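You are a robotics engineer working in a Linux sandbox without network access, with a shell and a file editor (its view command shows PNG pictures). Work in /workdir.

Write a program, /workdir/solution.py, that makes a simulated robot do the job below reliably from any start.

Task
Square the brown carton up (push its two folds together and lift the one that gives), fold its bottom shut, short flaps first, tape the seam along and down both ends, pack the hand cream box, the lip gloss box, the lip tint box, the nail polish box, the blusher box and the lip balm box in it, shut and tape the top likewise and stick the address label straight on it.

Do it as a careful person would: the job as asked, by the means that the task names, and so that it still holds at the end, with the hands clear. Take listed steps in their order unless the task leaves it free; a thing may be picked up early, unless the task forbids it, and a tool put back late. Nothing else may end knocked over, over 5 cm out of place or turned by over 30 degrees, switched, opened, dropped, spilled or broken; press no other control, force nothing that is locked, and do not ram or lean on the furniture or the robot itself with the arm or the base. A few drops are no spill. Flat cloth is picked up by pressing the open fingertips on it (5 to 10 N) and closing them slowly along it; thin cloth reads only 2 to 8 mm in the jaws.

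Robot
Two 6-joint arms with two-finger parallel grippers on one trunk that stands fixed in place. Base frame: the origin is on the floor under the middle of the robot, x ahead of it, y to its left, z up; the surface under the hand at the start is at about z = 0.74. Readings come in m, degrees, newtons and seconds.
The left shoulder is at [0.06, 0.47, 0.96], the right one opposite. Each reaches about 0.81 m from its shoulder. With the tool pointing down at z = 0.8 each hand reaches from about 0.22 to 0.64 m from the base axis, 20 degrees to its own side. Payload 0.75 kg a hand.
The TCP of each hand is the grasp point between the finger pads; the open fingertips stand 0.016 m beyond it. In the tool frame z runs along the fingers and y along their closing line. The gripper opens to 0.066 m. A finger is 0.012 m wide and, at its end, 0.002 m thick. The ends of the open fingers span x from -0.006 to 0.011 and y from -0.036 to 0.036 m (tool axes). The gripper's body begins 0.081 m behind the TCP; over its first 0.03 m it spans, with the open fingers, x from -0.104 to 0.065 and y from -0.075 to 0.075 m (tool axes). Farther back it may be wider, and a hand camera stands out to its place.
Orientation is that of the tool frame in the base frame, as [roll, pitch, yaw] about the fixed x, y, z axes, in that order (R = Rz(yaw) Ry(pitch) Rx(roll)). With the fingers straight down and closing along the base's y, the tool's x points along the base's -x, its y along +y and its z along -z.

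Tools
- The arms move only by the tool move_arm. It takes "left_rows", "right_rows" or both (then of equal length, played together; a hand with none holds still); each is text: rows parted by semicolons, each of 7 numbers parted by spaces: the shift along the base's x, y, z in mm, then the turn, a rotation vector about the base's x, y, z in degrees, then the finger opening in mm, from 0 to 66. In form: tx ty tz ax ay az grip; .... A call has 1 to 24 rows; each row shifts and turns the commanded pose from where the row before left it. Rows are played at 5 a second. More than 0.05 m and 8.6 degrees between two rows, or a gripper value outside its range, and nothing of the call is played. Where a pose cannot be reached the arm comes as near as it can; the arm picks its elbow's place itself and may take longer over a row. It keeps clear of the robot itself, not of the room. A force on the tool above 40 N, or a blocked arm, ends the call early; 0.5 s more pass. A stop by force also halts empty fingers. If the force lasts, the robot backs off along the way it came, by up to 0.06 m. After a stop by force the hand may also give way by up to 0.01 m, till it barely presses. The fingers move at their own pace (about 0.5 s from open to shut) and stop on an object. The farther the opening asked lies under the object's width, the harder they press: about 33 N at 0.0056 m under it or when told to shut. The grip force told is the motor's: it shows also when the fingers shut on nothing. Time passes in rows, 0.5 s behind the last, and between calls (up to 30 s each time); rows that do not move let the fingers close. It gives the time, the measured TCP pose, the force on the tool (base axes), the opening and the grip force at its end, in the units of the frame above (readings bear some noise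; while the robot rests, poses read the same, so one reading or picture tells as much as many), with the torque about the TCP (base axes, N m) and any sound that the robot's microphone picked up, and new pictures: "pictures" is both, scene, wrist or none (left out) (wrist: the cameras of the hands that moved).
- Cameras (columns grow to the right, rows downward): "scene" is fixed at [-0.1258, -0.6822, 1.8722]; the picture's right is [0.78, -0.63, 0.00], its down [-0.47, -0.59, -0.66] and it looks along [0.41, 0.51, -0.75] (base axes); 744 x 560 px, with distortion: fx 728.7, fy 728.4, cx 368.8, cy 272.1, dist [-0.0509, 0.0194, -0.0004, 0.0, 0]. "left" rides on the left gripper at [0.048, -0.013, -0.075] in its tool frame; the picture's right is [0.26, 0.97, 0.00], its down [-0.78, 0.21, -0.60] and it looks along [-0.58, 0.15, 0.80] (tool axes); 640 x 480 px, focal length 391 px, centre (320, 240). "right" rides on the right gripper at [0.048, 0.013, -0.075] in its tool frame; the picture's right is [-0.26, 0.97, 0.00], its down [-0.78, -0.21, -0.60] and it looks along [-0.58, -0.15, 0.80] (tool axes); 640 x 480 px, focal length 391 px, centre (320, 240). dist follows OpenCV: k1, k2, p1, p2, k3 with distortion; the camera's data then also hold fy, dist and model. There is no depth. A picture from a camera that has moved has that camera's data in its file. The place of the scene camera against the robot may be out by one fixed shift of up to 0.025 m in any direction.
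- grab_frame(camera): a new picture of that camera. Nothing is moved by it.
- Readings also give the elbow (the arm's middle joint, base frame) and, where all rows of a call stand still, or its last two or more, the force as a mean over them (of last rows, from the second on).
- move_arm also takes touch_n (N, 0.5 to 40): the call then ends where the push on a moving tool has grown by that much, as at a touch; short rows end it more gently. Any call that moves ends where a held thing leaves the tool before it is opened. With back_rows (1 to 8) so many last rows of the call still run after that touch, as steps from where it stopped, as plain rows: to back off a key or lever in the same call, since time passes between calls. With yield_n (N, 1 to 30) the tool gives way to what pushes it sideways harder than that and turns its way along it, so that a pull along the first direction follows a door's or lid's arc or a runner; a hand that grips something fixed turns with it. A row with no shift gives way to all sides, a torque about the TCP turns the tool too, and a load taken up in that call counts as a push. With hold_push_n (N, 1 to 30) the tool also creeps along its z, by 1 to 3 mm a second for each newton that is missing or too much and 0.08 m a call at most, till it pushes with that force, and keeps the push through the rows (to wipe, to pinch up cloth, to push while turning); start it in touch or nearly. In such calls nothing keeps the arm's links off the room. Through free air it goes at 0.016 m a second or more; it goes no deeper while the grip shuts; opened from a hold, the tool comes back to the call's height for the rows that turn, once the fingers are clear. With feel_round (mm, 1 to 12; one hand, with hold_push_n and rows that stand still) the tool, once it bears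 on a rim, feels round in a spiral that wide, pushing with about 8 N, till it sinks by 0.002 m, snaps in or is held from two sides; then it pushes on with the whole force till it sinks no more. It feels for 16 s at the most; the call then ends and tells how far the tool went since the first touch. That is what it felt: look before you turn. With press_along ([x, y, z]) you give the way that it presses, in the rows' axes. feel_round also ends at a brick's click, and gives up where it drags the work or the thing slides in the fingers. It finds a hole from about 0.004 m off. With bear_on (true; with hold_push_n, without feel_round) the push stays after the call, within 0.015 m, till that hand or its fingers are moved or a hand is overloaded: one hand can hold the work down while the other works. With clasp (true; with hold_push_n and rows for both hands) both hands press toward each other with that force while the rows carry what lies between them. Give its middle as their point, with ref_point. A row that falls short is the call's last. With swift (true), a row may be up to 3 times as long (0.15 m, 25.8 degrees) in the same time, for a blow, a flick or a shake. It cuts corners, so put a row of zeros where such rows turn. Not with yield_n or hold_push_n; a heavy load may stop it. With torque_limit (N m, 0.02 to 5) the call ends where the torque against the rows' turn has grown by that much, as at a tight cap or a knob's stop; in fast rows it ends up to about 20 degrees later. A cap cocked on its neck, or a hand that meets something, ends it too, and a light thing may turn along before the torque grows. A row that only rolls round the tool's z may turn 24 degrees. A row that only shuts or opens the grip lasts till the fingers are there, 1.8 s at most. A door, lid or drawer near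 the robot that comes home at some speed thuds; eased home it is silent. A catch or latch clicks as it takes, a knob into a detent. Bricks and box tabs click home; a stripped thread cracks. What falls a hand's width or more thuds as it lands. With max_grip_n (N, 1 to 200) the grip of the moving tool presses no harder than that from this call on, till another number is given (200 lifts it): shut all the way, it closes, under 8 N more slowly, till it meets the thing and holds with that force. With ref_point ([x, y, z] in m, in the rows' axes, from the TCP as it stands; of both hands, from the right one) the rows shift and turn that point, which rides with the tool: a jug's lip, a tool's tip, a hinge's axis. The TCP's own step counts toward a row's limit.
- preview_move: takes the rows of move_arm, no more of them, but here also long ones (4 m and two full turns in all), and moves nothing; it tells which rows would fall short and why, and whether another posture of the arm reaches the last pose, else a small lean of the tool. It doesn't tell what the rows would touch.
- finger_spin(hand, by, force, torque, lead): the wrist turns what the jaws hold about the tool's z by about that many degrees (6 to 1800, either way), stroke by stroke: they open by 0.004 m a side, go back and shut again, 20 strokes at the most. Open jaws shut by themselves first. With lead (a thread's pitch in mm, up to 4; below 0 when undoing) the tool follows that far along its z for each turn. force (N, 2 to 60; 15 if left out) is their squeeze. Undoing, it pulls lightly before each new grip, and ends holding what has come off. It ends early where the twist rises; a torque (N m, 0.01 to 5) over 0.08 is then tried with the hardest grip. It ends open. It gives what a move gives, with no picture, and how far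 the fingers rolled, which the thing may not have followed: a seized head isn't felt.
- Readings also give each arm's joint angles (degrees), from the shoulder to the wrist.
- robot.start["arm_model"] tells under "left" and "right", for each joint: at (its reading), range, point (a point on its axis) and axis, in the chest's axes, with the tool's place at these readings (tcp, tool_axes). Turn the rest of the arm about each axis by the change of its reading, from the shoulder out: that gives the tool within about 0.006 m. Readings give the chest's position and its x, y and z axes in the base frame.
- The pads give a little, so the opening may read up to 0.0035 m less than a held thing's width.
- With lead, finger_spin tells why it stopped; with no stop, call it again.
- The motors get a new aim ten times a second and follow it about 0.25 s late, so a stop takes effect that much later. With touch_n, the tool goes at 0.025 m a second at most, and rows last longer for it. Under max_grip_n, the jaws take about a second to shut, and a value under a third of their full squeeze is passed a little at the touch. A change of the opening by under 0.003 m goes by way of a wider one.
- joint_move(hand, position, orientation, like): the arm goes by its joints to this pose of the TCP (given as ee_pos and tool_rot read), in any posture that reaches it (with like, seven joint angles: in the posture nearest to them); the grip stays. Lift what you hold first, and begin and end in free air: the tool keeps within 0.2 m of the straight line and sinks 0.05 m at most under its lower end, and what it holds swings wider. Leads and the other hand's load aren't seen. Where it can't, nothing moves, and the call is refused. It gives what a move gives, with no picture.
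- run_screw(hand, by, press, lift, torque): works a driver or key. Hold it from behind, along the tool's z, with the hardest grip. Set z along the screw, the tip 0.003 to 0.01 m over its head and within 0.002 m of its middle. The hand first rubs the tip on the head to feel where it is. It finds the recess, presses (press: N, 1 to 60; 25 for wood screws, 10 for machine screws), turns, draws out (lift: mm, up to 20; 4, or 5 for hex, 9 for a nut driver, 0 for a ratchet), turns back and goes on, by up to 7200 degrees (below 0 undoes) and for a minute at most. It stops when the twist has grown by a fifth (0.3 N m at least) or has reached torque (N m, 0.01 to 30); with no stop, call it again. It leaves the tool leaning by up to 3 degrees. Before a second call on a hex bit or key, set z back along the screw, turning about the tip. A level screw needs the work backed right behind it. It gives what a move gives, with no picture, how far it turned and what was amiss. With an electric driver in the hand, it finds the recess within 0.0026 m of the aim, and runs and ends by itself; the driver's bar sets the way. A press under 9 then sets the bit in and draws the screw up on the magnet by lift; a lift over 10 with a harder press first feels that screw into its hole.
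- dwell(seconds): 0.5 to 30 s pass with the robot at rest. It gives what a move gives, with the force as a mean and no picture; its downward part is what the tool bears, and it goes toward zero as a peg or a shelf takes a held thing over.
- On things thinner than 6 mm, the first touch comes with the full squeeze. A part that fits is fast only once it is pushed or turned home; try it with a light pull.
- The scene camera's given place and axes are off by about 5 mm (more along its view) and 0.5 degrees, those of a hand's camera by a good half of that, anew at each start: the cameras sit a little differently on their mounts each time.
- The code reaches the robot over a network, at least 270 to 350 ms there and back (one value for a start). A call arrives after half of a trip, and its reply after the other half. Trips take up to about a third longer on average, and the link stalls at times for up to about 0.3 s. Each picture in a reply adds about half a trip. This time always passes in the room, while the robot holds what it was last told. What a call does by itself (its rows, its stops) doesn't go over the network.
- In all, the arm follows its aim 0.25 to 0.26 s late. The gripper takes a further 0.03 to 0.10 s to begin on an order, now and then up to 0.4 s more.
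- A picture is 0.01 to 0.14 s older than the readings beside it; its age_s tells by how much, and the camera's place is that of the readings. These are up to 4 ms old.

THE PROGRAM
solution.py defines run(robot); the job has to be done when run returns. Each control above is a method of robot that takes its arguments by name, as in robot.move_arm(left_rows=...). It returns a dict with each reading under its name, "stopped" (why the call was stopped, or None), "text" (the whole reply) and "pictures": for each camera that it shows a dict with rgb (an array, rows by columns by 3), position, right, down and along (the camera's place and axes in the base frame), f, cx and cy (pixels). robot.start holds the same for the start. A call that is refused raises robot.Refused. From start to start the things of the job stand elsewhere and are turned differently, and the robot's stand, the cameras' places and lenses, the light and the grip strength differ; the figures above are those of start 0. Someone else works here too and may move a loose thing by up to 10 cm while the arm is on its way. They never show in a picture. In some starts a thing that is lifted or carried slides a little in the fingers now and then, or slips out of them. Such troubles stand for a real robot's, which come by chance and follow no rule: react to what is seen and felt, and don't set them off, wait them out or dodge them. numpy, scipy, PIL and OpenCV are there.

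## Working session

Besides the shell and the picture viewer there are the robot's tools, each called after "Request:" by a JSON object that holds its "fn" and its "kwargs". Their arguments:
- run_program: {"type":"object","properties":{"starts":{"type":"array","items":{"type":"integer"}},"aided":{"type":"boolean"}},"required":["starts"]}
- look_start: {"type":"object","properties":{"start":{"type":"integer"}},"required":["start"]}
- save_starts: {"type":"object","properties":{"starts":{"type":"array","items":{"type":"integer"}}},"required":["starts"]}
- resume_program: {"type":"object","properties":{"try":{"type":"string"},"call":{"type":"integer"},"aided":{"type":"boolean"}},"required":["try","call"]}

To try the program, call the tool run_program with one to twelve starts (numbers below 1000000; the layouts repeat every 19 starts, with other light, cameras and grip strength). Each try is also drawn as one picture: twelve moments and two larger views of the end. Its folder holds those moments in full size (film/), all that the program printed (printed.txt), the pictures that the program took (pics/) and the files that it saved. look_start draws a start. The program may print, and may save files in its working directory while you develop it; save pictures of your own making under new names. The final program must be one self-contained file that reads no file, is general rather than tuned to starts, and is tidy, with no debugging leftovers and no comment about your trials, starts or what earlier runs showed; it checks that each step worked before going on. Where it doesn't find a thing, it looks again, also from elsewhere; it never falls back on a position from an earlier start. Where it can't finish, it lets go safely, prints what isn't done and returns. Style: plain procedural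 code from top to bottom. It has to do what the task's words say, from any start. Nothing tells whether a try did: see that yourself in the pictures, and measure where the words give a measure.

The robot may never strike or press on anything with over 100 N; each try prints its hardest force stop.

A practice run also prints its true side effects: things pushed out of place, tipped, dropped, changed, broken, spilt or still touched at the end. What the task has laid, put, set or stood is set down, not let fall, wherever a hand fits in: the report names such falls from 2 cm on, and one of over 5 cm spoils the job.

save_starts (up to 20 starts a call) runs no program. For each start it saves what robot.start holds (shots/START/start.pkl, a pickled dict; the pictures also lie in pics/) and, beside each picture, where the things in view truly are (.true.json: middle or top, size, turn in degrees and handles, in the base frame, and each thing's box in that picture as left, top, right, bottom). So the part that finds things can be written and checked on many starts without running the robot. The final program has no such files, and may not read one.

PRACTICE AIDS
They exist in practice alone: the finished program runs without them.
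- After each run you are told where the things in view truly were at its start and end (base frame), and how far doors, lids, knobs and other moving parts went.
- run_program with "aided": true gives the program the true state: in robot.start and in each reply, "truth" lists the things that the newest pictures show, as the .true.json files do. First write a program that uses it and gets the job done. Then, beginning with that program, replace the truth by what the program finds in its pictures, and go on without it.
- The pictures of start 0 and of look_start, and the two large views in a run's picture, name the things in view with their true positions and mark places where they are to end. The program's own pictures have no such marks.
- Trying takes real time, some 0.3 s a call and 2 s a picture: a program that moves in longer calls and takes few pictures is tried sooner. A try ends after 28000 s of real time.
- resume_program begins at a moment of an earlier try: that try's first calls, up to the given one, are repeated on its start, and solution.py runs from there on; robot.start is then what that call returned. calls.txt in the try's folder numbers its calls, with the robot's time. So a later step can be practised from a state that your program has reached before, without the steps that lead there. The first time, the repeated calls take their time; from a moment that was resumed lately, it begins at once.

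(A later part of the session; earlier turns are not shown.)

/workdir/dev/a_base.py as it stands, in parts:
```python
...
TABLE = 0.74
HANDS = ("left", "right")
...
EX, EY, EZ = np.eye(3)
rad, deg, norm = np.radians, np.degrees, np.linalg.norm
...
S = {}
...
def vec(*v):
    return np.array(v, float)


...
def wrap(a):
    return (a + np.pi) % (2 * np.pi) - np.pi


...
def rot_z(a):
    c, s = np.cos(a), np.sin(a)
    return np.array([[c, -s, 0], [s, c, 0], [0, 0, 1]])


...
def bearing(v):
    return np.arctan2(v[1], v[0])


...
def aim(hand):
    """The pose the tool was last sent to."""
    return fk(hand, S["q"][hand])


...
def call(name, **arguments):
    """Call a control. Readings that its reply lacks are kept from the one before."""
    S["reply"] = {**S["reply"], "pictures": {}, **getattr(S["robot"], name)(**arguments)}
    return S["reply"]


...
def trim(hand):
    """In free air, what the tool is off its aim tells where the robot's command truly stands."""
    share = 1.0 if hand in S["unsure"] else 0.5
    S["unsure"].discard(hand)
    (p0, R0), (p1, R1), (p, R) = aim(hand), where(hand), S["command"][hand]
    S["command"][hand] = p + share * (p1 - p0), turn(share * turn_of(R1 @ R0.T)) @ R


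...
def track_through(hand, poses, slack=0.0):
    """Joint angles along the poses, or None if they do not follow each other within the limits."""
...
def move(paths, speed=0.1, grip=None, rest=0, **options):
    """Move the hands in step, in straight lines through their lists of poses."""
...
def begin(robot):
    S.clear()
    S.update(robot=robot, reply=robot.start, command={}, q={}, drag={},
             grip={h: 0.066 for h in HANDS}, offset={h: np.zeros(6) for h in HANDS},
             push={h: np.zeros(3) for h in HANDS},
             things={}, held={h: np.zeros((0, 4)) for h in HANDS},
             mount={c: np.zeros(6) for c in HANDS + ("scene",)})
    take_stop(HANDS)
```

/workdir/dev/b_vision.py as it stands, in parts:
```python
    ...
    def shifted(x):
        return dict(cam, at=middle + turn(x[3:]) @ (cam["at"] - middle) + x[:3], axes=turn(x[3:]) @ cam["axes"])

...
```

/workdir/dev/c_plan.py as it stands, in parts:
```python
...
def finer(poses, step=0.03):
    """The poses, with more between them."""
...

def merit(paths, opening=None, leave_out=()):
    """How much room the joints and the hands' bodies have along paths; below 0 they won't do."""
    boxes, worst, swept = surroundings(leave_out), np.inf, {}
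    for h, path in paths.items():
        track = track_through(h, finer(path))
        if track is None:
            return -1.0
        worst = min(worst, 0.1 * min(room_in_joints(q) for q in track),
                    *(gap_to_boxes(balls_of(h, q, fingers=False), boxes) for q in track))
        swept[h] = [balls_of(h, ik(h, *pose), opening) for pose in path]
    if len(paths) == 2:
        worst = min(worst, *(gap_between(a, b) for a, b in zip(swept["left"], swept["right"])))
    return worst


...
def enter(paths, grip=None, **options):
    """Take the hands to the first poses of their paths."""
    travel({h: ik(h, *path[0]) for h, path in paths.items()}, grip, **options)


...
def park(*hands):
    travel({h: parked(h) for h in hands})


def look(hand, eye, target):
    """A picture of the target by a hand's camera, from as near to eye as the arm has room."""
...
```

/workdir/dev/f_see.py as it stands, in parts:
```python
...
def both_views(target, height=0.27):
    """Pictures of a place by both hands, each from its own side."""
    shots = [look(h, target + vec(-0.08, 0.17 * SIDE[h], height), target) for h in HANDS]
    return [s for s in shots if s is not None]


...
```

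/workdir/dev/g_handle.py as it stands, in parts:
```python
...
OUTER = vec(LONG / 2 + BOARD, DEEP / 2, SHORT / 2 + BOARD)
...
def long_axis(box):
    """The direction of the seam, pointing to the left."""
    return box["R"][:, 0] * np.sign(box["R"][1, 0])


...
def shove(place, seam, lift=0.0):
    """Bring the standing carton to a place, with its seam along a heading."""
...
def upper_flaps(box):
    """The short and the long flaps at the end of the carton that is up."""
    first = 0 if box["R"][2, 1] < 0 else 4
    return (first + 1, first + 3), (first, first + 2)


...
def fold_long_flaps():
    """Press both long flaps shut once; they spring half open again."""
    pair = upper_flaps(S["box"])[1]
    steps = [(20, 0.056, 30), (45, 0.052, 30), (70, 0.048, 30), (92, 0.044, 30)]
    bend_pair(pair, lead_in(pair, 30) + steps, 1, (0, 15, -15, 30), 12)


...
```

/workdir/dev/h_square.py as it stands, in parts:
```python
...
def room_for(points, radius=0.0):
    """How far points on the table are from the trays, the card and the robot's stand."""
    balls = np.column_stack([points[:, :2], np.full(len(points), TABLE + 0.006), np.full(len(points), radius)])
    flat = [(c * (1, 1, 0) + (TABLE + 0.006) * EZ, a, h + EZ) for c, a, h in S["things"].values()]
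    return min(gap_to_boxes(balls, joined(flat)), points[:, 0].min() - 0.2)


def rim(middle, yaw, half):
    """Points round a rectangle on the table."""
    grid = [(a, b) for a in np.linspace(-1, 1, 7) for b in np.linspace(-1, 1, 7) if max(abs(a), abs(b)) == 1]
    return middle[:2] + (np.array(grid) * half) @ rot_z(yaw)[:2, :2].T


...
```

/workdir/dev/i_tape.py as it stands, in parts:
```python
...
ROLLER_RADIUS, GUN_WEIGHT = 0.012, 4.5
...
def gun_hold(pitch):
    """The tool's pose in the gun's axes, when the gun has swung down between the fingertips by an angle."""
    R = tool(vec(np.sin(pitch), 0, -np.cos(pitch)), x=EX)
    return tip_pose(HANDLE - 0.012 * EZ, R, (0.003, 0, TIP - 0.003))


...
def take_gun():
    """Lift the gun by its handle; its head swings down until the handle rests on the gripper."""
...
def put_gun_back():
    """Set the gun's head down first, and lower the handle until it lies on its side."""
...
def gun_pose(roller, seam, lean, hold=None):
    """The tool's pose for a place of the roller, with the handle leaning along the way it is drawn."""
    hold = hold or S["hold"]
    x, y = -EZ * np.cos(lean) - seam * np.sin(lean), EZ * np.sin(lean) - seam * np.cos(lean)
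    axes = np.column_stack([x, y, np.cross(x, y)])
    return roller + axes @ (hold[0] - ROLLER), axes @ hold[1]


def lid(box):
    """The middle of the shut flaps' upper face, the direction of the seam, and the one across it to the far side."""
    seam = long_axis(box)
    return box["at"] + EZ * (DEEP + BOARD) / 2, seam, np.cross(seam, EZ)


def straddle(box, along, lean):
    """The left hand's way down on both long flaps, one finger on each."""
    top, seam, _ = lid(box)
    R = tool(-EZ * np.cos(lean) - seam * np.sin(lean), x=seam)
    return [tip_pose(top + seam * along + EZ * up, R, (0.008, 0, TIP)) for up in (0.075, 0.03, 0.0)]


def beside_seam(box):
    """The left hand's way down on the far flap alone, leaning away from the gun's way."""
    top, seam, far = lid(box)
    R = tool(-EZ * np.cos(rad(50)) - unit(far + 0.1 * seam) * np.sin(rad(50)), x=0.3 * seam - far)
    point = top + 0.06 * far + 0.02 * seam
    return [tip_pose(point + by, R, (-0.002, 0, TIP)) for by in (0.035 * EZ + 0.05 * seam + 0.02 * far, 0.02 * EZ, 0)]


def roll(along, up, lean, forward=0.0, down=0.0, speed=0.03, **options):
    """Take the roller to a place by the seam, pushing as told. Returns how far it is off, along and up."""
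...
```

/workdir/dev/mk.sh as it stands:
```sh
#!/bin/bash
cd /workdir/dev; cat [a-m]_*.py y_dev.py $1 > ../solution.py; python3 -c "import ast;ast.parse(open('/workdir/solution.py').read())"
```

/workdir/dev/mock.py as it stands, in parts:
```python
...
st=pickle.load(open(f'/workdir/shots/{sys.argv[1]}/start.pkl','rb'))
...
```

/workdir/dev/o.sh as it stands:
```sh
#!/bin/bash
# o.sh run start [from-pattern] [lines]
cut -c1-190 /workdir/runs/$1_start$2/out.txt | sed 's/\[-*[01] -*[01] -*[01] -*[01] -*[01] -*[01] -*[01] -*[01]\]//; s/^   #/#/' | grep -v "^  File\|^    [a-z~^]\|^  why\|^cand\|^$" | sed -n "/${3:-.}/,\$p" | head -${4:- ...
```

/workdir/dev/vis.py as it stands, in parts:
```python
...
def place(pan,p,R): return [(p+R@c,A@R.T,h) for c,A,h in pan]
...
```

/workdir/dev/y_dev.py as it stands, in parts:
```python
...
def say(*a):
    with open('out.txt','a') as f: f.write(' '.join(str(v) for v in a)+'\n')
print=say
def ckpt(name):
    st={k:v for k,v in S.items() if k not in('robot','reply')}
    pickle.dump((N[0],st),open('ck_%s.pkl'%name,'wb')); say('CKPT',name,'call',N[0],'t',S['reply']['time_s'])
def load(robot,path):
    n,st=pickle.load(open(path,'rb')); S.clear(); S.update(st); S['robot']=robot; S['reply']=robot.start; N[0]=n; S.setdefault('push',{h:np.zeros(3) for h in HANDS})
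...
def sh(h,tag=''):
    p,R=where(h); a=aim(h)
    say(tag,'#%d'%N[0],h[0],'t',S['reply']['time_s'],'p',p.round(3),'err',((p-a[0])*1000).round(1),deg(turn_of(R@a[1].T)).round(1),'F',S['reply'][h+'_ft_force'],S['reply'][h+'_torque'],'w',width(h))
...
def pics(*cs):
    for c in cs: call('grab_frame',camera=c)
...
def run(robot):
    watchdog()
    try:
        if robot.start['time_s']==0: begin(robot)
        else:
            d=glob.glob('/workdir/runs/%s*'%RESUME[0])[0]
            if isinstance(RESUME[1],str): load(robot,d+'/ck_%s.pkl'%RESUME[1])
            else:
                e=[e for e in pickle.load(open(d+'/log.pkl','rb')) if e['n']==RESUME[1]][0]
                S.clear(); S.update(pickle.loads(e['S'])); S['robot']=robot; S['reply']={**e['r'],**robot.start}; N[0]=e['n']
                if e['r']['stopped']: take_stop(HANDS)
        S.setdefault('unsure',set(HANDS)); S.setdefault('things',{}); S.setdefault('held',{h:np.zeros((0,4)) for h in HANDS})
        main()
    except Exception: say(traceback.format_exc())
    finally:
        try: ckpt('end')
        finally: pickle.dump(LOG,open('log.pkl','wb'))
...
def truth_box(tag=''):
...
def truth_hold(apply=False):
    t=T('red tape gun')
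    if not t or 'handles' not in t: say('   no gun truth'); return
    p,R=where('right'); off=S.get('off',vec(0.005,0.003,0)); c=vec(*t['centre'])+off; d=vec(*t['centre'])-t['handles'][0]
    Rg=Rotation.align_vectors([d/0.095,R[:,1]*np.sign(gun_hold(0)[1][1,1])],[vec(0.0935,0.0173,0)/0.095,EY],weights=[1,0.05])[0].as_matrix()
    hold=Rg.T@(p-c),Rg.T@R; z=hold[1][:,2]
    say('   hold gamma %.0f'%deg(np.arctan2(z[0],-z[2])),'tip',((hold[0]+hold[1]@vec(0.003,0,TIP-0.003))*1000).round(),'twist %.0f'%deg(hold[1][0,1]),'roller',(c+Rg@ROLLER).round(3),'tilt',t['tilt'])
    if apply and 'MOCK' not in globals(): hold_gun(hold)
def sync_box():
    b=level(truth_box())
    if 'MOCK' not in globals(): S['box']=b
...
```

```bash
cd /workdir/dev
cat i_tape.py; for f in x20.py x24.py x25.py x26.py; do echo "#### $f"; cat $f; done; cat j_pack.py
```

```text
# ---------------------------------------------------------------- the tape gun

# In the gun's axes: x from the handle to the roller, z from the side plate to the roll.
ROLLER, ROLL, HANDLE = vec(0.1415, -0.0505, 0), vec(0.037, 0.0085, 0), vec(-0.040, -0.017, 0)
ROLLER_RADIUS, GUN_WEIGHT = 0.012, 4.5
GUN_BALLS = np.array([[*ROLLER[:2], 0.012, 0.02], [*ROLLER[:2], -0.012, 0.02], [*ROLL, 0.06], [0.105, -0.03, 0, 0.03],
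                      [-0.14, -0.017, 0, 0.022], [-0.1, -0.017, 0, 0.022]])


def gun_blocks(at, axes):
    """Boxes round the handle, the roll and the head of the gun as it lies."""
    parts = (((-0.088, -0.017, 0), (0.065, 0.016, 0.016)), (ROLL, (0.054, 0.054, 0.03)), ((0.115, -0.03, 0), (0.04, 0.035, 0.03)))
    return joined([block(at + axes @ centre, bearing(axes[:, 0]), half) for centre, half in parts])


def gun_hold(pitch):
    """The tool's pose in the gun's axes, when the gun has swung down between the fingertips by an angle."""
    R = tool(vec(np.sin(pitch), 0, -np.cos(pitch)), x=EX)
    return tip_pose(HANDLE - 0.012 * EZ, R, (0.003, 0, TIP - 0.003))


def hold_gun(hold):
    S["hold"] = hold
    S["held"]["right"] = np.column_stack([(GUN_BALLS[:, :3] - hold[0]) @ hold[1], GUN_BALLS[:, 3]])


def gun_way(at, axes):
    """The right hand's way from the gun's handle up to where the gun hangs beside the carton."""
    hold, up = gun_hold(rad(8)), vec(0.38, -0.26, 1.06)
    grasp = at + axes @ hold[0], axes @ hold[1]
    return ([grasp, shifted(grasp, 0.06 * EZ + 0.01 * axes[:, 0]), shifted(grasp, 0.15 * EZ + 0.04 * axes[:, 0]),
             (up, grasp[1])] + [(up, tool(-EZ, x=heading(rad(a)))) for a in (-60, -140)])


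def take_gun():
    """Lift the gun by its handle; its head swings down until the handle rests on the gripper."""
    way = gun_way(*S["gun"])
    enter({"right": [shifted(way[0], 0.09 * EZ)]}, {"right": 0.05})
    move({"right": way[:1]}, 0.06, rest=1)
    set_grip("right", 0)
    del S["things"]["gun"]
    S["push"]["right"] = GUN_WEIGHT * EZ
    move({"right": way[1:3]}, 0.06)
    hold_gun(gun_hold(rad(50)))
    move({"right": way[3:]}, 0.12)


def put_gun_back():
    """Set the gun's head down first, and lower the handle until it lies on its side."""
    way = gun_way(*S["gun"])
    move({"right": way[:1:-1]}, 0.12, rest=1)
    trim("right")
    pics('scene')
    move({"right": way[1:2]}, 0.05); pics('scene'); truth_hold(); sh('right')
    relax()
    move({"right": way[:1]}, 0.04, rest=1); pics('scene'); truth_hold(); sh('right')
    set_grip("right", 0.05)
    S["held"]["right"], S["things"]["gun"] = np.zeros((0, 4)), gun_blocks(*S["gun"])
    move({"right": [shifted(way[0], 0.09 * EZ)]}, 0.08)


def gun_pose(roller, seam, lean, hold=None):
    """The tool's pose for a place of the roller, with the handle leaning along the way it is drawn."""
    hold = hold or S["hold"]
    x, y = -EZ * np.cos(lean) - seam * np.sin(lean), EZ * np.sin(lean) - seam * np.cos(lean)
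    axes = np.column_stack([x, y, np.cross(x, y)])
    return roller + axes @ (hold[0] - ROLLER), axes @ hold[1]


def lid(box):
    """The middle of the shut flaps' upper face, the direction of the seam, and the one across it to the far side."""
    seam = long_axis(box)
    return box["at"] + EZ * (DEEP + BOARD) / 2, seam, np.cross(seam, EZ)


def straddle(box, along, lean):
    """The left hand's way down on both long flaps, one finger on each."""
    top, seam, _ = lid(box)
    R = tool(-EZ * np.cos(lean) - seam * np.sin(lean), x=seam)
    return [tip_pose(top + seam * along + EZ * up, R, (0.008, 0, TIP)) for up in (0.075, 0.03, 0.0)]


def beside_seam(box):
    """The left hand's way down on the far flap alone, leaning away from the gun's way."""
    top, seam, far = lid(box)
    R = tool(-EZ * np.cos(rad(50)) - unit(far + 0.1 * seam) * np.sin(rad(50)), x=0.3 * seam - far)
    point = top + 0.06 * far + 0.02 * seam
    return [tip_pose(point + by, R, (-0.002, 0, TIP)) for by in (0.035 * EZ + 0.05 * seam + 0.02 * far, 0.02 * EZ, 0)]


def roll(along, up, lean, forward=0.0, down=0.0, speed=0.03, **options):
    """Take the roller to a place by the seam, pushing as told. Returns how far it is off, along and up."""
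    top, seam, _ = lid(S["box"])
    S["push"]["right"] = forward * seam + (GUN_WEIGHT - down) * EZ
    if not move({"right": [gun_pose(top + seam * along + EZ * up, seam, rad(lean))]}, speed, **options):
        raise Unfinished("the tape gun was held up")
    (p, R), (p0, R0) = where("right"), aim("right")
    arm = (ROLLER - S["hold"][0]) @ S["hold"][1]
    miss = p + R @ arm - p0 - R0 @ arm
    say('roll %.3f %.3f %d'%(along,up,lean),'#%d'%N[0],'miss',(1000*vec(miss@seam,miss@np.cross(seam,EZ),miss[2])).round(1),'w',width('right')); truth_hold()
    return miss @ seam, miss[2]
#### x20.py
RESUME=('032_start11',128)
def main():
    sync_box()
    shove(vec(0.37,-0.005,0),rad(150),0.004)
    S['gun']=vec(0.467,-0.253,0.774),rot_z(rad(5.5))
    park('left')
    take_gun()
    pics('scene'); sync_box(); truth_hold()
    top,seam,far=lid(S['box']); way=straddle(S['box'],0.075,rad(35))
    move({'right':[gun_pose(top-seam*0.16-far*0.12+0.02*EZ,seam,0.1),gun_pose(top-seam*0.15-0.02*EZ,seam,0)]},0.12,rest=1); trim('right')
    enter({'left':way},{'left':0.066},pictures='both'); truth_hold(); sync_box()
    ckpt('ready')
    S['push']['left']=-5*EZ
    move({'left':way[1:2]},0.06); truth_box()
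    S['push']['left']=-14*EZ
    move({'left':way[2:]},0.06,pictures='both'); truth_box(); sh('left'); truth_hold()
#### x24.py
RESUME=('037_start11',186)
def main():
    top,seam,far=lid(S['box']); S['push']['left']=np.zeros(3)
    p,R=aim('left'); move({'left':[(p+0.06*EZ-0.04*R[:,2],R)]}); park('left')
    move({'right':[gun_pose(top+seam*0.12-far*0.03+EZ*0.05,seam,rad(15)),gun_pose(top-seam*0.05-far*0.12+EZ*0.05,seam,0.1)]},0.12)
    put_gun_back(); tg('red tape gun'); park('right'); pics('scene'); tg('red tape gun')
    look('right',top-seam*0.25+0.12*EZ-0.1*far,top-seam*0.1-0.04*EZ); park('right')
    look('left',top+seam*0.22+0.10*EZ+0.08*far,top+seam*0.1-0.04*EZ)
    sync_box(); ckpt('taped')
    shove(vec(0.39,0.04,0),rad(90),0.004); pics('scene'); sync_box()
    tumble(vec(0.40,0.04,0)); pics('scene'); sync_box()
    tumble(vec(0.39,0.04,0)); pics('scene'); sync_box()
#### x25.py
RESUME=('033_start11',149)
def main():
    truth_hold(True); box=S['box']; top,seam,far=lid(box); end=OUTER[0]+ROLLER_RADIUS
    up=-roll(-end-0.02,-0.05,-3,rest=1)[1]
    s=-end
    for f in (3,8,8): s=min(s+roll(s,-0.05+up,-3,f,rest=2)[0],-end+0.028)
    roll(s,-0.025+up,-3,8); roll(s,-0.003+up,-3,8); truth_box()
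    s=-end+roll(-end,0.0+up,-3,2,rest=1)[0]
    roll(s,0.024+up,0); roll(s+end-0.08,0.024+up,0); pics('left')
    h=0.012; h+=roll(s+end-0.08,h,0,0,10,rest=1)[1]
    roll(-0.03,h,10,0,10)
    S['push']['left']=np.zeros(3); way=beside_seam(box)
    move({'left':[shifted(aim('left'),0.03*EZ+0.02*seam)]},0.08,pictures='both')
    move({'left':way[:2]},0.08,grip={'left':0})
    S['push']['left']=-16*EZ
    move({'left':way[2:]},0.04,rest=2)
    roll(0.04,h,25,0,10); roll(0.09,h,50,0,10); roll(0.112,h,60,0,10)
    roll(end,-0.002,60,0,2)
    s=end
    for f in (4,8,8): s=max(s+roll(s,-0.002,60,-f,rest=1)[0],end-0.028)
    roll(s,-0.025,60,-8); roll(s,-0.05,60,-8); truth_box()
    roll(s,-0.05,46,-6); roll(s,-0.05,36,-6)
    roll(0.15,-0.05,36); roll(0.15,0.04,25)
    S['push']['left']=np.zeros(3)
    p,R=aim('left'); move({'left':[(p+0.06*EZ-0.04*R[:,2],R)]}); park('left')
    move({'right':[gun_pose(top-seam*0.0-far*0.15+EZ*0.06,seam,0.1)]},0.12)
    look('left',top+seam*0.22+0.10*EZ+0.08*far,top+seam*0.1-0.04*EZ)
    look('left',top-seam*0.16+0.12*EZ+0.2*far,top-seam*0.1-0.04*EZ); pics('scene'); truth_box()
#### x26.py
RESUME=('038_start11',204)
def lt():
    t=T('address label'); top,seam,far=lid(S['box'])
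    if t: d=vec(*t['centre'])+(0.005,0.003,0)-top; say('   label #%d'%N[0],'s/f/h',np.round([d@seam,d@far,d[2]],3),t['yaw'],t['tilt'],t['foot_top_z'],'w',width('right'))
def main():
    truth_things(); park('left'); box=S['box']; top,seam,far=lid(box)
    c=vec(0.441+0.005,-0.398+0.003,0.82); h=heading(rad(6))
    def pinch(point,h,beta,psi=rad(-40)):
        t=np.cos(beta)*h-np.sin(beta)*EZ; y=np.sin(beta)*h+np.cos(beta)*EZ
        return tip_pose(point,tool(t*np.cos(psi)+np.cross(EZ,h)*np.sin(psi),y=f*y))
    mid=top-0.015*far; f=1
    g=pinch(c-h*0.038,h,rad(40))
    P=[shifted(g,-0.04*h+0.03*EZ),shifted(g,-0.035*h),g,shifted(g,-0.02*h+0.02*EZ),shifted(g,-0.04*h+0.12*EZ),
          pinch(mid-0.019*seam+0.13*EZ,seam,rad(25)),pinch(mid-0.019*seam+0.1*EZ,seam,rad(25)),pinch(mid-0.019*seam+0.06*EZ,seam,rad(25)),pinch(mid-0.029*seam+0.035*EZ,seam,rad(25)),pinch(mid-0.036*seam+0.012*EZ,seam,rad(25))]
    why({'right':P})
    enter({'right':P},{'right':0.03})
    move({'right':P[1:2]},0.05,rest=1); trim('right')
    move({'right':P[2:3]},0.04,rest=1)
    set_grip('right',0)
    move({'right':P[3:5]},0.04)
    t=np.cos(0.9)*h-np.sin(0.9)*EZ; S['held']['right']=np.array([[*((t*d+np.cross(EZ,h)*w)@g[1]+(0,0,TIP)),0.022] for d in (0.02,0.075) for w in (-0.02,0.02)])
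    enter({'right':P[5:]}); move({'right':P[6:7]},0.1,rest=2)
    way=[shifted(p,-0.015*far) for p in straddle(box,0.04,rad(35))]
    enter({'left':[shifted(way[0],0.05*seam)]},{'left':0.05},pictures='both'); lt()
    for p in P[7:]: move({'right':[p]},0.03,rest=1); pics('left'); lt()
    move({'left':way[:2]},0.06); S['push']['left']=-8*EZ
    move({'left':way[2:]},0.04,rest=2,pictures='both'); lt()
    set_grip('right',0.012); lt()
    move({'right':[shifted(P[-1],-0.04*seam+0.008*EZ),shifted(P[-1],-0.09*seam+0.04*EZ)]},0.03,rest=1); pics('left','scene'); lt()
    for s in (0.012,-0.016,-0.045):
        relax(); move({'left':[shifted(way[2],0.015*EZ+(s-0.03)*seam)]},0.06); S['push']['left']=-8*EZ
        move({'left':[shifted(way[2],(s-0.04)*seam)]},0.04,rest=2); lt()
    relax(); move({'left':way[:1]},0.06,pictures='both'); lt()


# ---------------------------------------------------------------- packing

# Size (width, length, height), place along the carton, height of what it lies on, lean of the hand there.
# The tall boxes lie near the middle, where the short flaps can be pushed down past them.
GOODS = {"hand cream box": (vec(0.038, 0.110, 0.034), -0.024, 0.0, 0),
         "lip gloss box": (vec(0.026, 0.110, 0.026), -0.072, 0.0, 22),
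         "lip tint box": (vec(0.028, 0.100, 0.028), 0.072, 0.0, 22),
         "nail polish box": (vec(0.034, 0.078, 0.034), 0.025, 0.0, 0),
         "blusher box": (vec(0.054, 0.060, 0.024), 0.0, 0.032, 0),
         "lip balm box": (vec(0.026, 0.078, 0.026), 0.0, 0.056, 0)}
FLOOR = TABLE + 0.0065


def packing_path(name, at, yaw, tilt, flip):
    """The left hand's way down to a box on the tray, up again, and down to its place in the carton."""
    size, along, under, lean = GOODS[name]
    box, length = S["box"], flip * heading(yaw) * np.sign(np.cos(yaw) + 0.6 * np.sin(-yaw))
    seam = long_axis(box)
    across = flip * np.cross(seam, EZ)
    down = -EZ * np.cos(tilt) + flip * length * np.sin(tilt)
    grasp = tip_pose(at + EZ * (size[2] / 2 - 0.014), tool(down, x=-length))
    edge = box["at"] * (1, 1, 0) + seam * (along - np.sign(along) * size[0] / 2) + EZ * (FLOOR + under + 0.005)
    slant = turn(np.cross(EZ, -seam) * np.sign(along) * rad(lean))
    middle = edge + slant @ (seam * np.sign(along) * size[0] / 2 + EZ * size[2] / 2)
    R = slant @ rot_z(wrap(bearing(across) - bearing(length)))
    put = middle + R @ (grasp[0] - at), R @ grasp[1]
    over = shifted(put, 0.06 * slant[:, 2])
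    return ([shifted(grasp, -0.07 * down), grasp, shifted(grasp, 0.07 * EZ)],
            [shifted(over, (0.95 - over[0][2]) * EZ), over, put])


def pack(name):
    size = GOODS[name][0]
    at, yaw = S["goods"][name]
    opening = min(0.066, size[0] + 0.022)
    options = [packing_path(name, at, yaw, rad(tilt), flip) for tilt in (0, 7, 14, 21) for flip in (1, -1)]
    merits = [min(merit({"left": path}) for path in pair) for pair in options]; say(name,np.round(merits,3))
    pick, put = next((pair for pair, m in zip(options, merits) if m > 0.006), options[int(np.argmax(merits))])
    enter({"left": pick}, {"left": opening})
    move({"left": pick[1:2]}, 0.06, rest=1)
    set_grip("left", 0)
    del S["things"][name]
    move({"left": pick[2:]}, 0.08)
    S["held"]["left"] = np.array([[x, 0, 0.018, 0.024] for x in (-0.035, 0, 0.035)])
    enter({"left": put})
    move({"left": put[1:2]}, 0.08)
    move({"left": put[2:]}, 0.04, rest=1); st(); gd(name)
    set_grip("left", min(0.066, size[0] + 0.008))
    S["held"]["left"] = np.zeros((0, 4))
    move({"left": put[1::-1]}, 0.08); gd(name)
```

```bash
cd /workdir/dev; python3 - <<'EOF'
import pickle
for run in ('037','039','040'):
    L=pickle.load(open('/workdir/runs/%s_start11/log.pkl'%run,'rb'))
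    for e in L:
        if 'snap' in e['r']['text']: print(run,e['n'],[k for k in e['r']],[l for l in e['r']['text'].split('\n') if 'heard' in l], e['r'].get('heard'))
EOF
./o.sh 040 11 | head -60; ./o.sh 039 11 | grep -v hold | head -70
```

```text
037 179 ['stopped', 'text', 'time_s', 'left_ee_pos', 'left_tool_rot', 'left_ft_force', 'left_torque', 'left_width', 'left_grip_force', 'left_joint angles', 'left_elbow', 'right_ee_pos', 'right_tool_rot', 'right_ft_force', 'right_torque', 'right_width', 'right_grip_force', 'right_joint angles', 'right_elbow', 'chest position', 'chest axes', 'stops so far', 'taken', 'truth', 'arm_model', "left joints allow a turn about the tool's z of", "right joints allow a turn about the tool's z of", 'left_mean force', 'right_mean force', 'heard'] ['heard: snap'] snap
039 180 ['stopped', 'text', 'time_s', 'left_ee_pos', 'left_tool_rot', 'left_ft_force', 'left_torque', 'left_width', 'left_grip_force', 'left_joint angles', 'left_elbow', 'right_ee_pos', 'right_tool_rot', 'right_ft_force', 'right_torque', 'right_width', 'right_grip_force', 'right_joint angles', 'right_elbow', 'chest position', 'chest axes', 'stops so far', 'taken', 'truth', 'arm_model', "left joints allow a turn about the tool's z of", "right joints allow a turn about the tool's z of", 'left_mean force', 'right_mean force', 'heard'] ['heard: snap'] snap
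 #209 r t 515.9 p [ 0.402 -0.411  0.827] err [-0.1  0.9  0.1] [ 0.3  0.1 -0.3] F [-5.7, 1.0, 6.1] [0.23, -0.14, 0.18] w 0.0299
   label #209 {'centre': [0.441, -0.398, 0.82], 'size': [0.076, 0.114, 0.0], 'yaw': -84.0, 'tilt': 0, 'foot_top_z': [0.819, 0.821]} w 0.0299
   label #210 {'centre': [0.444, -0.398, 0.83], 'size': [0.076, 0.114, 0.0], 'yaw': -84.0, 'tilt': 0, 'foot_top_z': [0.82, 0.84]} w 0.0011
 #211 r t 520.9 p [ 0.383 -0.414  0.847] err [0.8 0.3 0.4] [-0.2 -0.1 -0.2] F [5.7, -2.3, -8.6] [0.12, -0.08, -0.05] w 0.0
   label #211 {'centre': [0.421, -0.401, 0.835], 'size': [0.076, 0.114, 0.0], 'yaw': -84.0, 'tilt': 7, 'foot_top_z': [0.82, 0.849]} w 0.0
 #212 r t 524.9 p [ 0.353 -0.418  0.907] err [ 0.6 -0.2  0.3] [-0.2 -0.3  0.1] F [6.6, -1.8, -5.7] [-0.19, -0.02, -0.21] w 0.0
   label #212 {'centre': [0.377, -0.406, 0.867], 'size': [0.076, 0.114, 0.0], 'yaw': -84.0, 'tilt': 51, 'foot_top_z': [0.824, 0.909]} w 0.0
CKPT end call 212 t 524.9
roll -0.135 -0.050 -3 #150 miss [ 0.2 -1.1 -8.2] w 0.0214
roll -0.115 -0.042 -3 #151 miss [ 0.3  0.7 -8.6] w 0.0214
roll -0.115 -0.042 -3 #152 miss [ 8.6  3.5 -8.3] w 0.0221
roll -0.106 -0.042 -3 #153 miss [ 4.3  3.3 -7.7] w 0.0223
[154] heard: rip
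roll -0.102 -0.017 -3 #154 miss [ 4.   2.1 -7. ] w 0.0229
[155] heard: rip
roll -0.102 0.005 -3 #155 miss [ 4.6  2.3 -5. ] w 0.0229
   box [ 0.368 -0.009  0.859] X [ 0.89 -0.47  0.  ] Y [ 0. -0. -1.] shear 87 flaps [90. 91. 90. 90.  2.  0.  0. -0.] rms 0.6
roll -0.115 0.008 -3 #156 miss [9.5 2.5 1.1] w 0.0216
roll -0.105 0.032 0 #157 miss [ 0.7  0.6 -9.1] w 0.0216
roll -0.070 0.032 0 #158 miss [ 0.4  2.  -6.6] w 0.0216
[160] heard: rip
roll -0.070 0.012 0 #160 miss [-2.5 -0.3  0.9] w 0.0216
[161] heard: rip, rip
roll -0.030 0.013 10 #161 miss [-7.  -1.  -0.8] w 0.0216
[165] heard: rip, rip, rip
roll 0.040 0.013 25 #165 miss [-5.9 -2.5 -2.6] w 0.0216
[166] heard: rip, rip, rip
roll 0.090 0.013 50 #166 miss [-2.9 -2.9 -6.4] w 0.0216
[167] heard: rip
roll 0.112 0.013 60 #167 miss [  5.6  -4.1 -16. ] w 0.0216
roll 0.115 -0.002 60 #168 miss [ 3.  -1.  -7.1] w 0.0216
roll 0.115 -0.002 60 #169 miss [-0.3  1.9 -9.7] w 0.0219
[170] heard: rip
roll 0.115 -0.002 60 #170 miss [-10.2   3.7 -10.5] w 0.0226
roll 0.104 -0.002 60 #171 miss [ -0.8   2.3 -15. ] w 0.0227
[172] heard: rip
roll 0.104 -0.025 60 #172 miss [ -0.5   3.2 -13.7] w 0.0227
roll 0.104 -0.050 60 #173 miss [-1.   2.5 -6.8] w 0.0227
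   box [ 0.368 -0.009  0.859] X [ 0.89 -0.46  0.  ] Y [ 0.  0. -1.] shear 87 flaps [90. 91. 90. 90.  2.  0.  0. -0.] rms 0.6
roll 0.104 -0.050 46 #174 miss [-0.6  4.2 -6.3] w 0.0227
roll 0.104 -0.050 36 #175 miss [ 5.6  6.1 -1.4] w 0.0227
roll 0.150 -0.050 36 #176 miss [ 3.1  0.9 -0.7] w 0.0222
roll 0.150 0.040 25 #177 miss [ 0.7  1.6 -7.8] w 0.0222
[180] heard: snap
   box [ 0.368 -0.01   0.859] X [ 0.89 -0.46  0.  ] Y [ 0. -0. -1.] shear 87 flaps [90. 91. 90. 90.  2.  0.  0. -0.] rms 0.7
CKPT end call 184 t 472.4
```

```bash
cd /workdir/dev; python3 - <<'EOF'
s=open('a_base.py').read()
s=s.replace('''S["reply"] = {**S["reply"], "pictures": {}, **getattr(S["robot"], name)(**arguments)}
''','''S["reply"] = {**S["reply"], "pictures": {}, "heard": "", **getattr(S["robot"], name)(**arguments)}
    S["heard"] += " %s" % S["reply"]["heard"] if S["reply"]["heard"] else ""
''')
s=s.replace("S.update(robot=robot, reply=robot.start, command={}","S.update(robot=robot, reply=robot.start, heard=\"\", command={}")
open('a_base.py','w').write(s)
s=open('y_dev.py').read()
s=s.replace("S.setdefault('unsure',set(HANDS));","S.setdefault('heard',''); S.setdefault('unsure',set(HANDS));")
open('y_dev.py','w').write(s)
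s=open('i_tape.py').read()
s=s.replace("""    pics('scene')
    move({"right": way[1:2]}, 0.05); pics('scene'); truth_hold(); sh('right')""","""    move({"right": way[1:2]}, 0.05); truth_hold(); sh('right')""")
s=s.replace("""rest=1); pics('scene'); truth_hold(); sh('right')""","""rest=1); truth_hold(); sh('right')""")
s+='''

END = OUTER[0] + ROLLER_RADIUS
# The roller's way: along the seam, height above the lid, lean of the gun.
TAPE_WAY = ((-END - 0.035, -0.02, 0), (-END - 0.02, -0.05, -3), (-END, 0.024, 0), (-0.03, 0.012, 10), (0.04, 0.012, 25), (0.09, 0.012, 50),
            (0.112, 0.012, 56), (END, -0.04, 50), (END + 0.005, -0.072, 48), (END, -0.072, 26), (0.15, -0.06, 26), (0.15, 0.04, 25))


def placed(box, place, seam):
    return dict(box, at=vec(*place[:2], box["at"][2]), R=rot_z(wrap(seam - bearing(long_axis(box)))) @ box["R"])


def taping_room(box):
    """How much room the carton has on the table, and the hands have for taping it."""
    top, seam, far = lid(box)
    ground = np.vstack([rim(top, bearing(seam), OUTER[[0, 2]]), rim(top, bearing(seam), (END + 0.018, 0.03))])
    room = min(room_for(ground), (top + OUTER[0] * seam - S["edge"][0]) @ S["edge"][1] + 0.02)
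    if room < -0.01:
        return room - 1
    way = [gun_pose(top + seam * along + EZ * up, seam, rad(lean), gun_hold(rad(50))) for along, up, lean in TAPE_WAY]
    return min(room, merit({"right": way}, leave_out=("carton", "gun"), step=0.2),
               *(merit({"left": path}, leave_out=("carton",)) for path in (straddle(box, 0.075, rad(35)), beside_seam(box))))


def taping_place():
    """The place and the heading of the seam at which the gun can be drawn over the carton best."""
    box = dict(S["box"], shear=np.pi / 2)
    places = [(vec(x, y, TABLE), rad(seam)) for x in np.arange(0.34, 0.425, 0.015)
              for y in np.arange(-0.09, 0.08, 0.012) for seam in (135, 142, 150, 158, 166)]
    best = max(places, key=lambda p: min(taping_room(placed(box, *p)), 0.015) - 0.005 * abs(p[1] - rad(148)) - 0.02 * norm(p[0][:2] - (0.38, 0)))
    say('taping place', best[0], deg(best[1]), taping_room(placed(box, *best)))
    return best


def press_to_wall(along, up, lean, side):
    """Press the roller on an end wall; the gun twists in the fingers, and the aim follows it."""
    for force in (3, 8, 8):
        along = side * max(side * (along + roll(along, up, lean, -side * force, rest=2)[0]), END - 0.028)
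    return along


def tape_seam():
    """Hold the long flaps shut, and draw the tape up one end wall, along the seam and down the other."""
    box = S["box"]
    top, seam, far = lid(box)
    park("left")
    take_gun()
    way = straddle(box, 0.075, rad(35))
    move({"right": [gun_pose(top - seam * 0.16 - far * 0.12 + 0.02 * EZ, seam, 0.1), gun_pose(top - seam * 0.15 - 0.02 * EZ, seam, 0)]}, 0.12, rest=1)
    trim("right")
    enter({"left": way}, {"left": 0.066}, pictures="wrist"); pics('scene'); truth_hold(True); truth_box(); ckpt('ready%d'%(box['R'][2,1]>0))
    for pose, force in zip(way[1:], (5, 14)):
        S["push"]["left"] = -force * EZ
        move({"left": [pose]}, 0.06); st()
    box["flaps"][list(upper_flaps(box)[1])] = np.pi / 2; pics('left')
    S["heard"] = ""
    sag = -roll(-END - 0.02, -0.05, -3, rest=1)[1]
    along = press_to_wall(-END, -0.05 + sag, -3, -1)
    for up in (-0.025, -0.003):
        roll(along, up + sag, -3, 8)
    along = -END + roll(-END, sag, -3, 2, rest=1)[0]
    roll(along, 0.024 + sag, 0)
    roll(along + END - 0.08, 0.024 + sag, 0); pics('left')
    up = ROLLER_RADIUS + roll(along + END - 0.08, ROLLER_RADIUS, 0, 0, 10, rest=1)[1]
    roll(-0.03, up, 10, 0, 10); truth_box()
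    S["push"]["left"], way = np.zeros(3), beside_seam(box)
    move({"left": [shifted(aim("left"), 0.03 * EZ + 0.02 * seam)]}, 0.08, pictures="wrist")
    move({"left": way[:2]}, 0.08, grip={"left": 0})
    S["push"]["left"] = -16 * EZ
    move({"left": way[2:]}, 0.04, rest=2); st()
    for along, _, lean in TAPE_WAY[4:7]:
        roll(along, up, lean, 0, 10)
    roll(END, -0.002, 56, 0, 2)
    along = press_to_wall(END, -0.002, 56, 1)
    roll(along, -0.02, 54, -8)
    sag = -roll(along, -0.034, 50, -8)[1]; truth_box()
    roll(END + 0.005, -0.036, 50)
    for _, up, lean in (TAPE_WAY[8], (0, -0.072, 40), (0, -0.072, 33), TAPE_WAY[9]):
        if "snap" not in S["heard"]:
            roll(END + 0.004, up + min(sag, 0.008), lean)
    say('heard',S['heard']); truth_box()
    roll(0.15, -0.06, lean, speed=0.06)
    roll(0.15, 0.04, 25, speed=0.08)
    S["push"]["left"] = np.zeros(3)
    move({"left": [shifted(aim("left"), 0.06 * EZ - 0.04 * aim("left")[1][:, 2])]})
    park("left")
    move({"right": [gun_pose(top + seam * 0.12 - far * 0.03 + EZ * 0.05, seam, rad(15)), gun_pose(top - seam * 0.05 - far * 0.12 + EZ * 0.05, seam, 0.1)]}, 0.12)
    put_gun_back()
'''
open('i_tape.py','w').write(s)
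s=open('c_plan.py').read()
s=s.replace("def merit(paths, opening=None, leave_out=()):","def merit(paths, opening=None, leave_out=(), step=0.03):").replace("track = track_through(h, finer(path))","track = track_through(h, finer(path, step))")
open('c_plan.py','w').write(s)
EOF
cat > x37.py <<'EOF'
RESUME=('052_start6','short')
def views():
    both_views(S['box']['at'],0.25); sync_box()
def ends():
    top,seam,far=lid(S['box'])
    look('right',top-seam*0.25+0.12*EZ-0.1*far,top-seam*0.1-0.04*EZ); park('right')
    look('left',top+seam*0.22+0.10*EZ+0.08*far,top+seam*0.1-0.04*EZ); sync_box()
def main():
    S['edge']=vec(0.25,0,0),EX
    t=time.process_time(); place=taping_place(); say('cpu',time.process_time()-t)
    shove(*place,0.004); views(); ckpt('shoved')
    fold_long_flaps(); views(); ckpt('long')
    tape_seam(); ends(); ckpt('taped')
EOF
./mk.sh x37.py;  timeout 100 python3 mock.py | cut -c1-200 | grep -v "^   #\|short\|^roll\|hold\|no gun" | tail -22
```

```text
taping place [0.355 0.006 0.74 ] 158.0 0.01626568857525448
cpu 3.179383448
CKPT shoved call 97 t 23.5
CKPT long call 109 t 64.2
CKPT ready0 call 120 t 99.2
heard 
CKPT taped call 167 t 211.3
CKPT end call 167 t 211.3
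```

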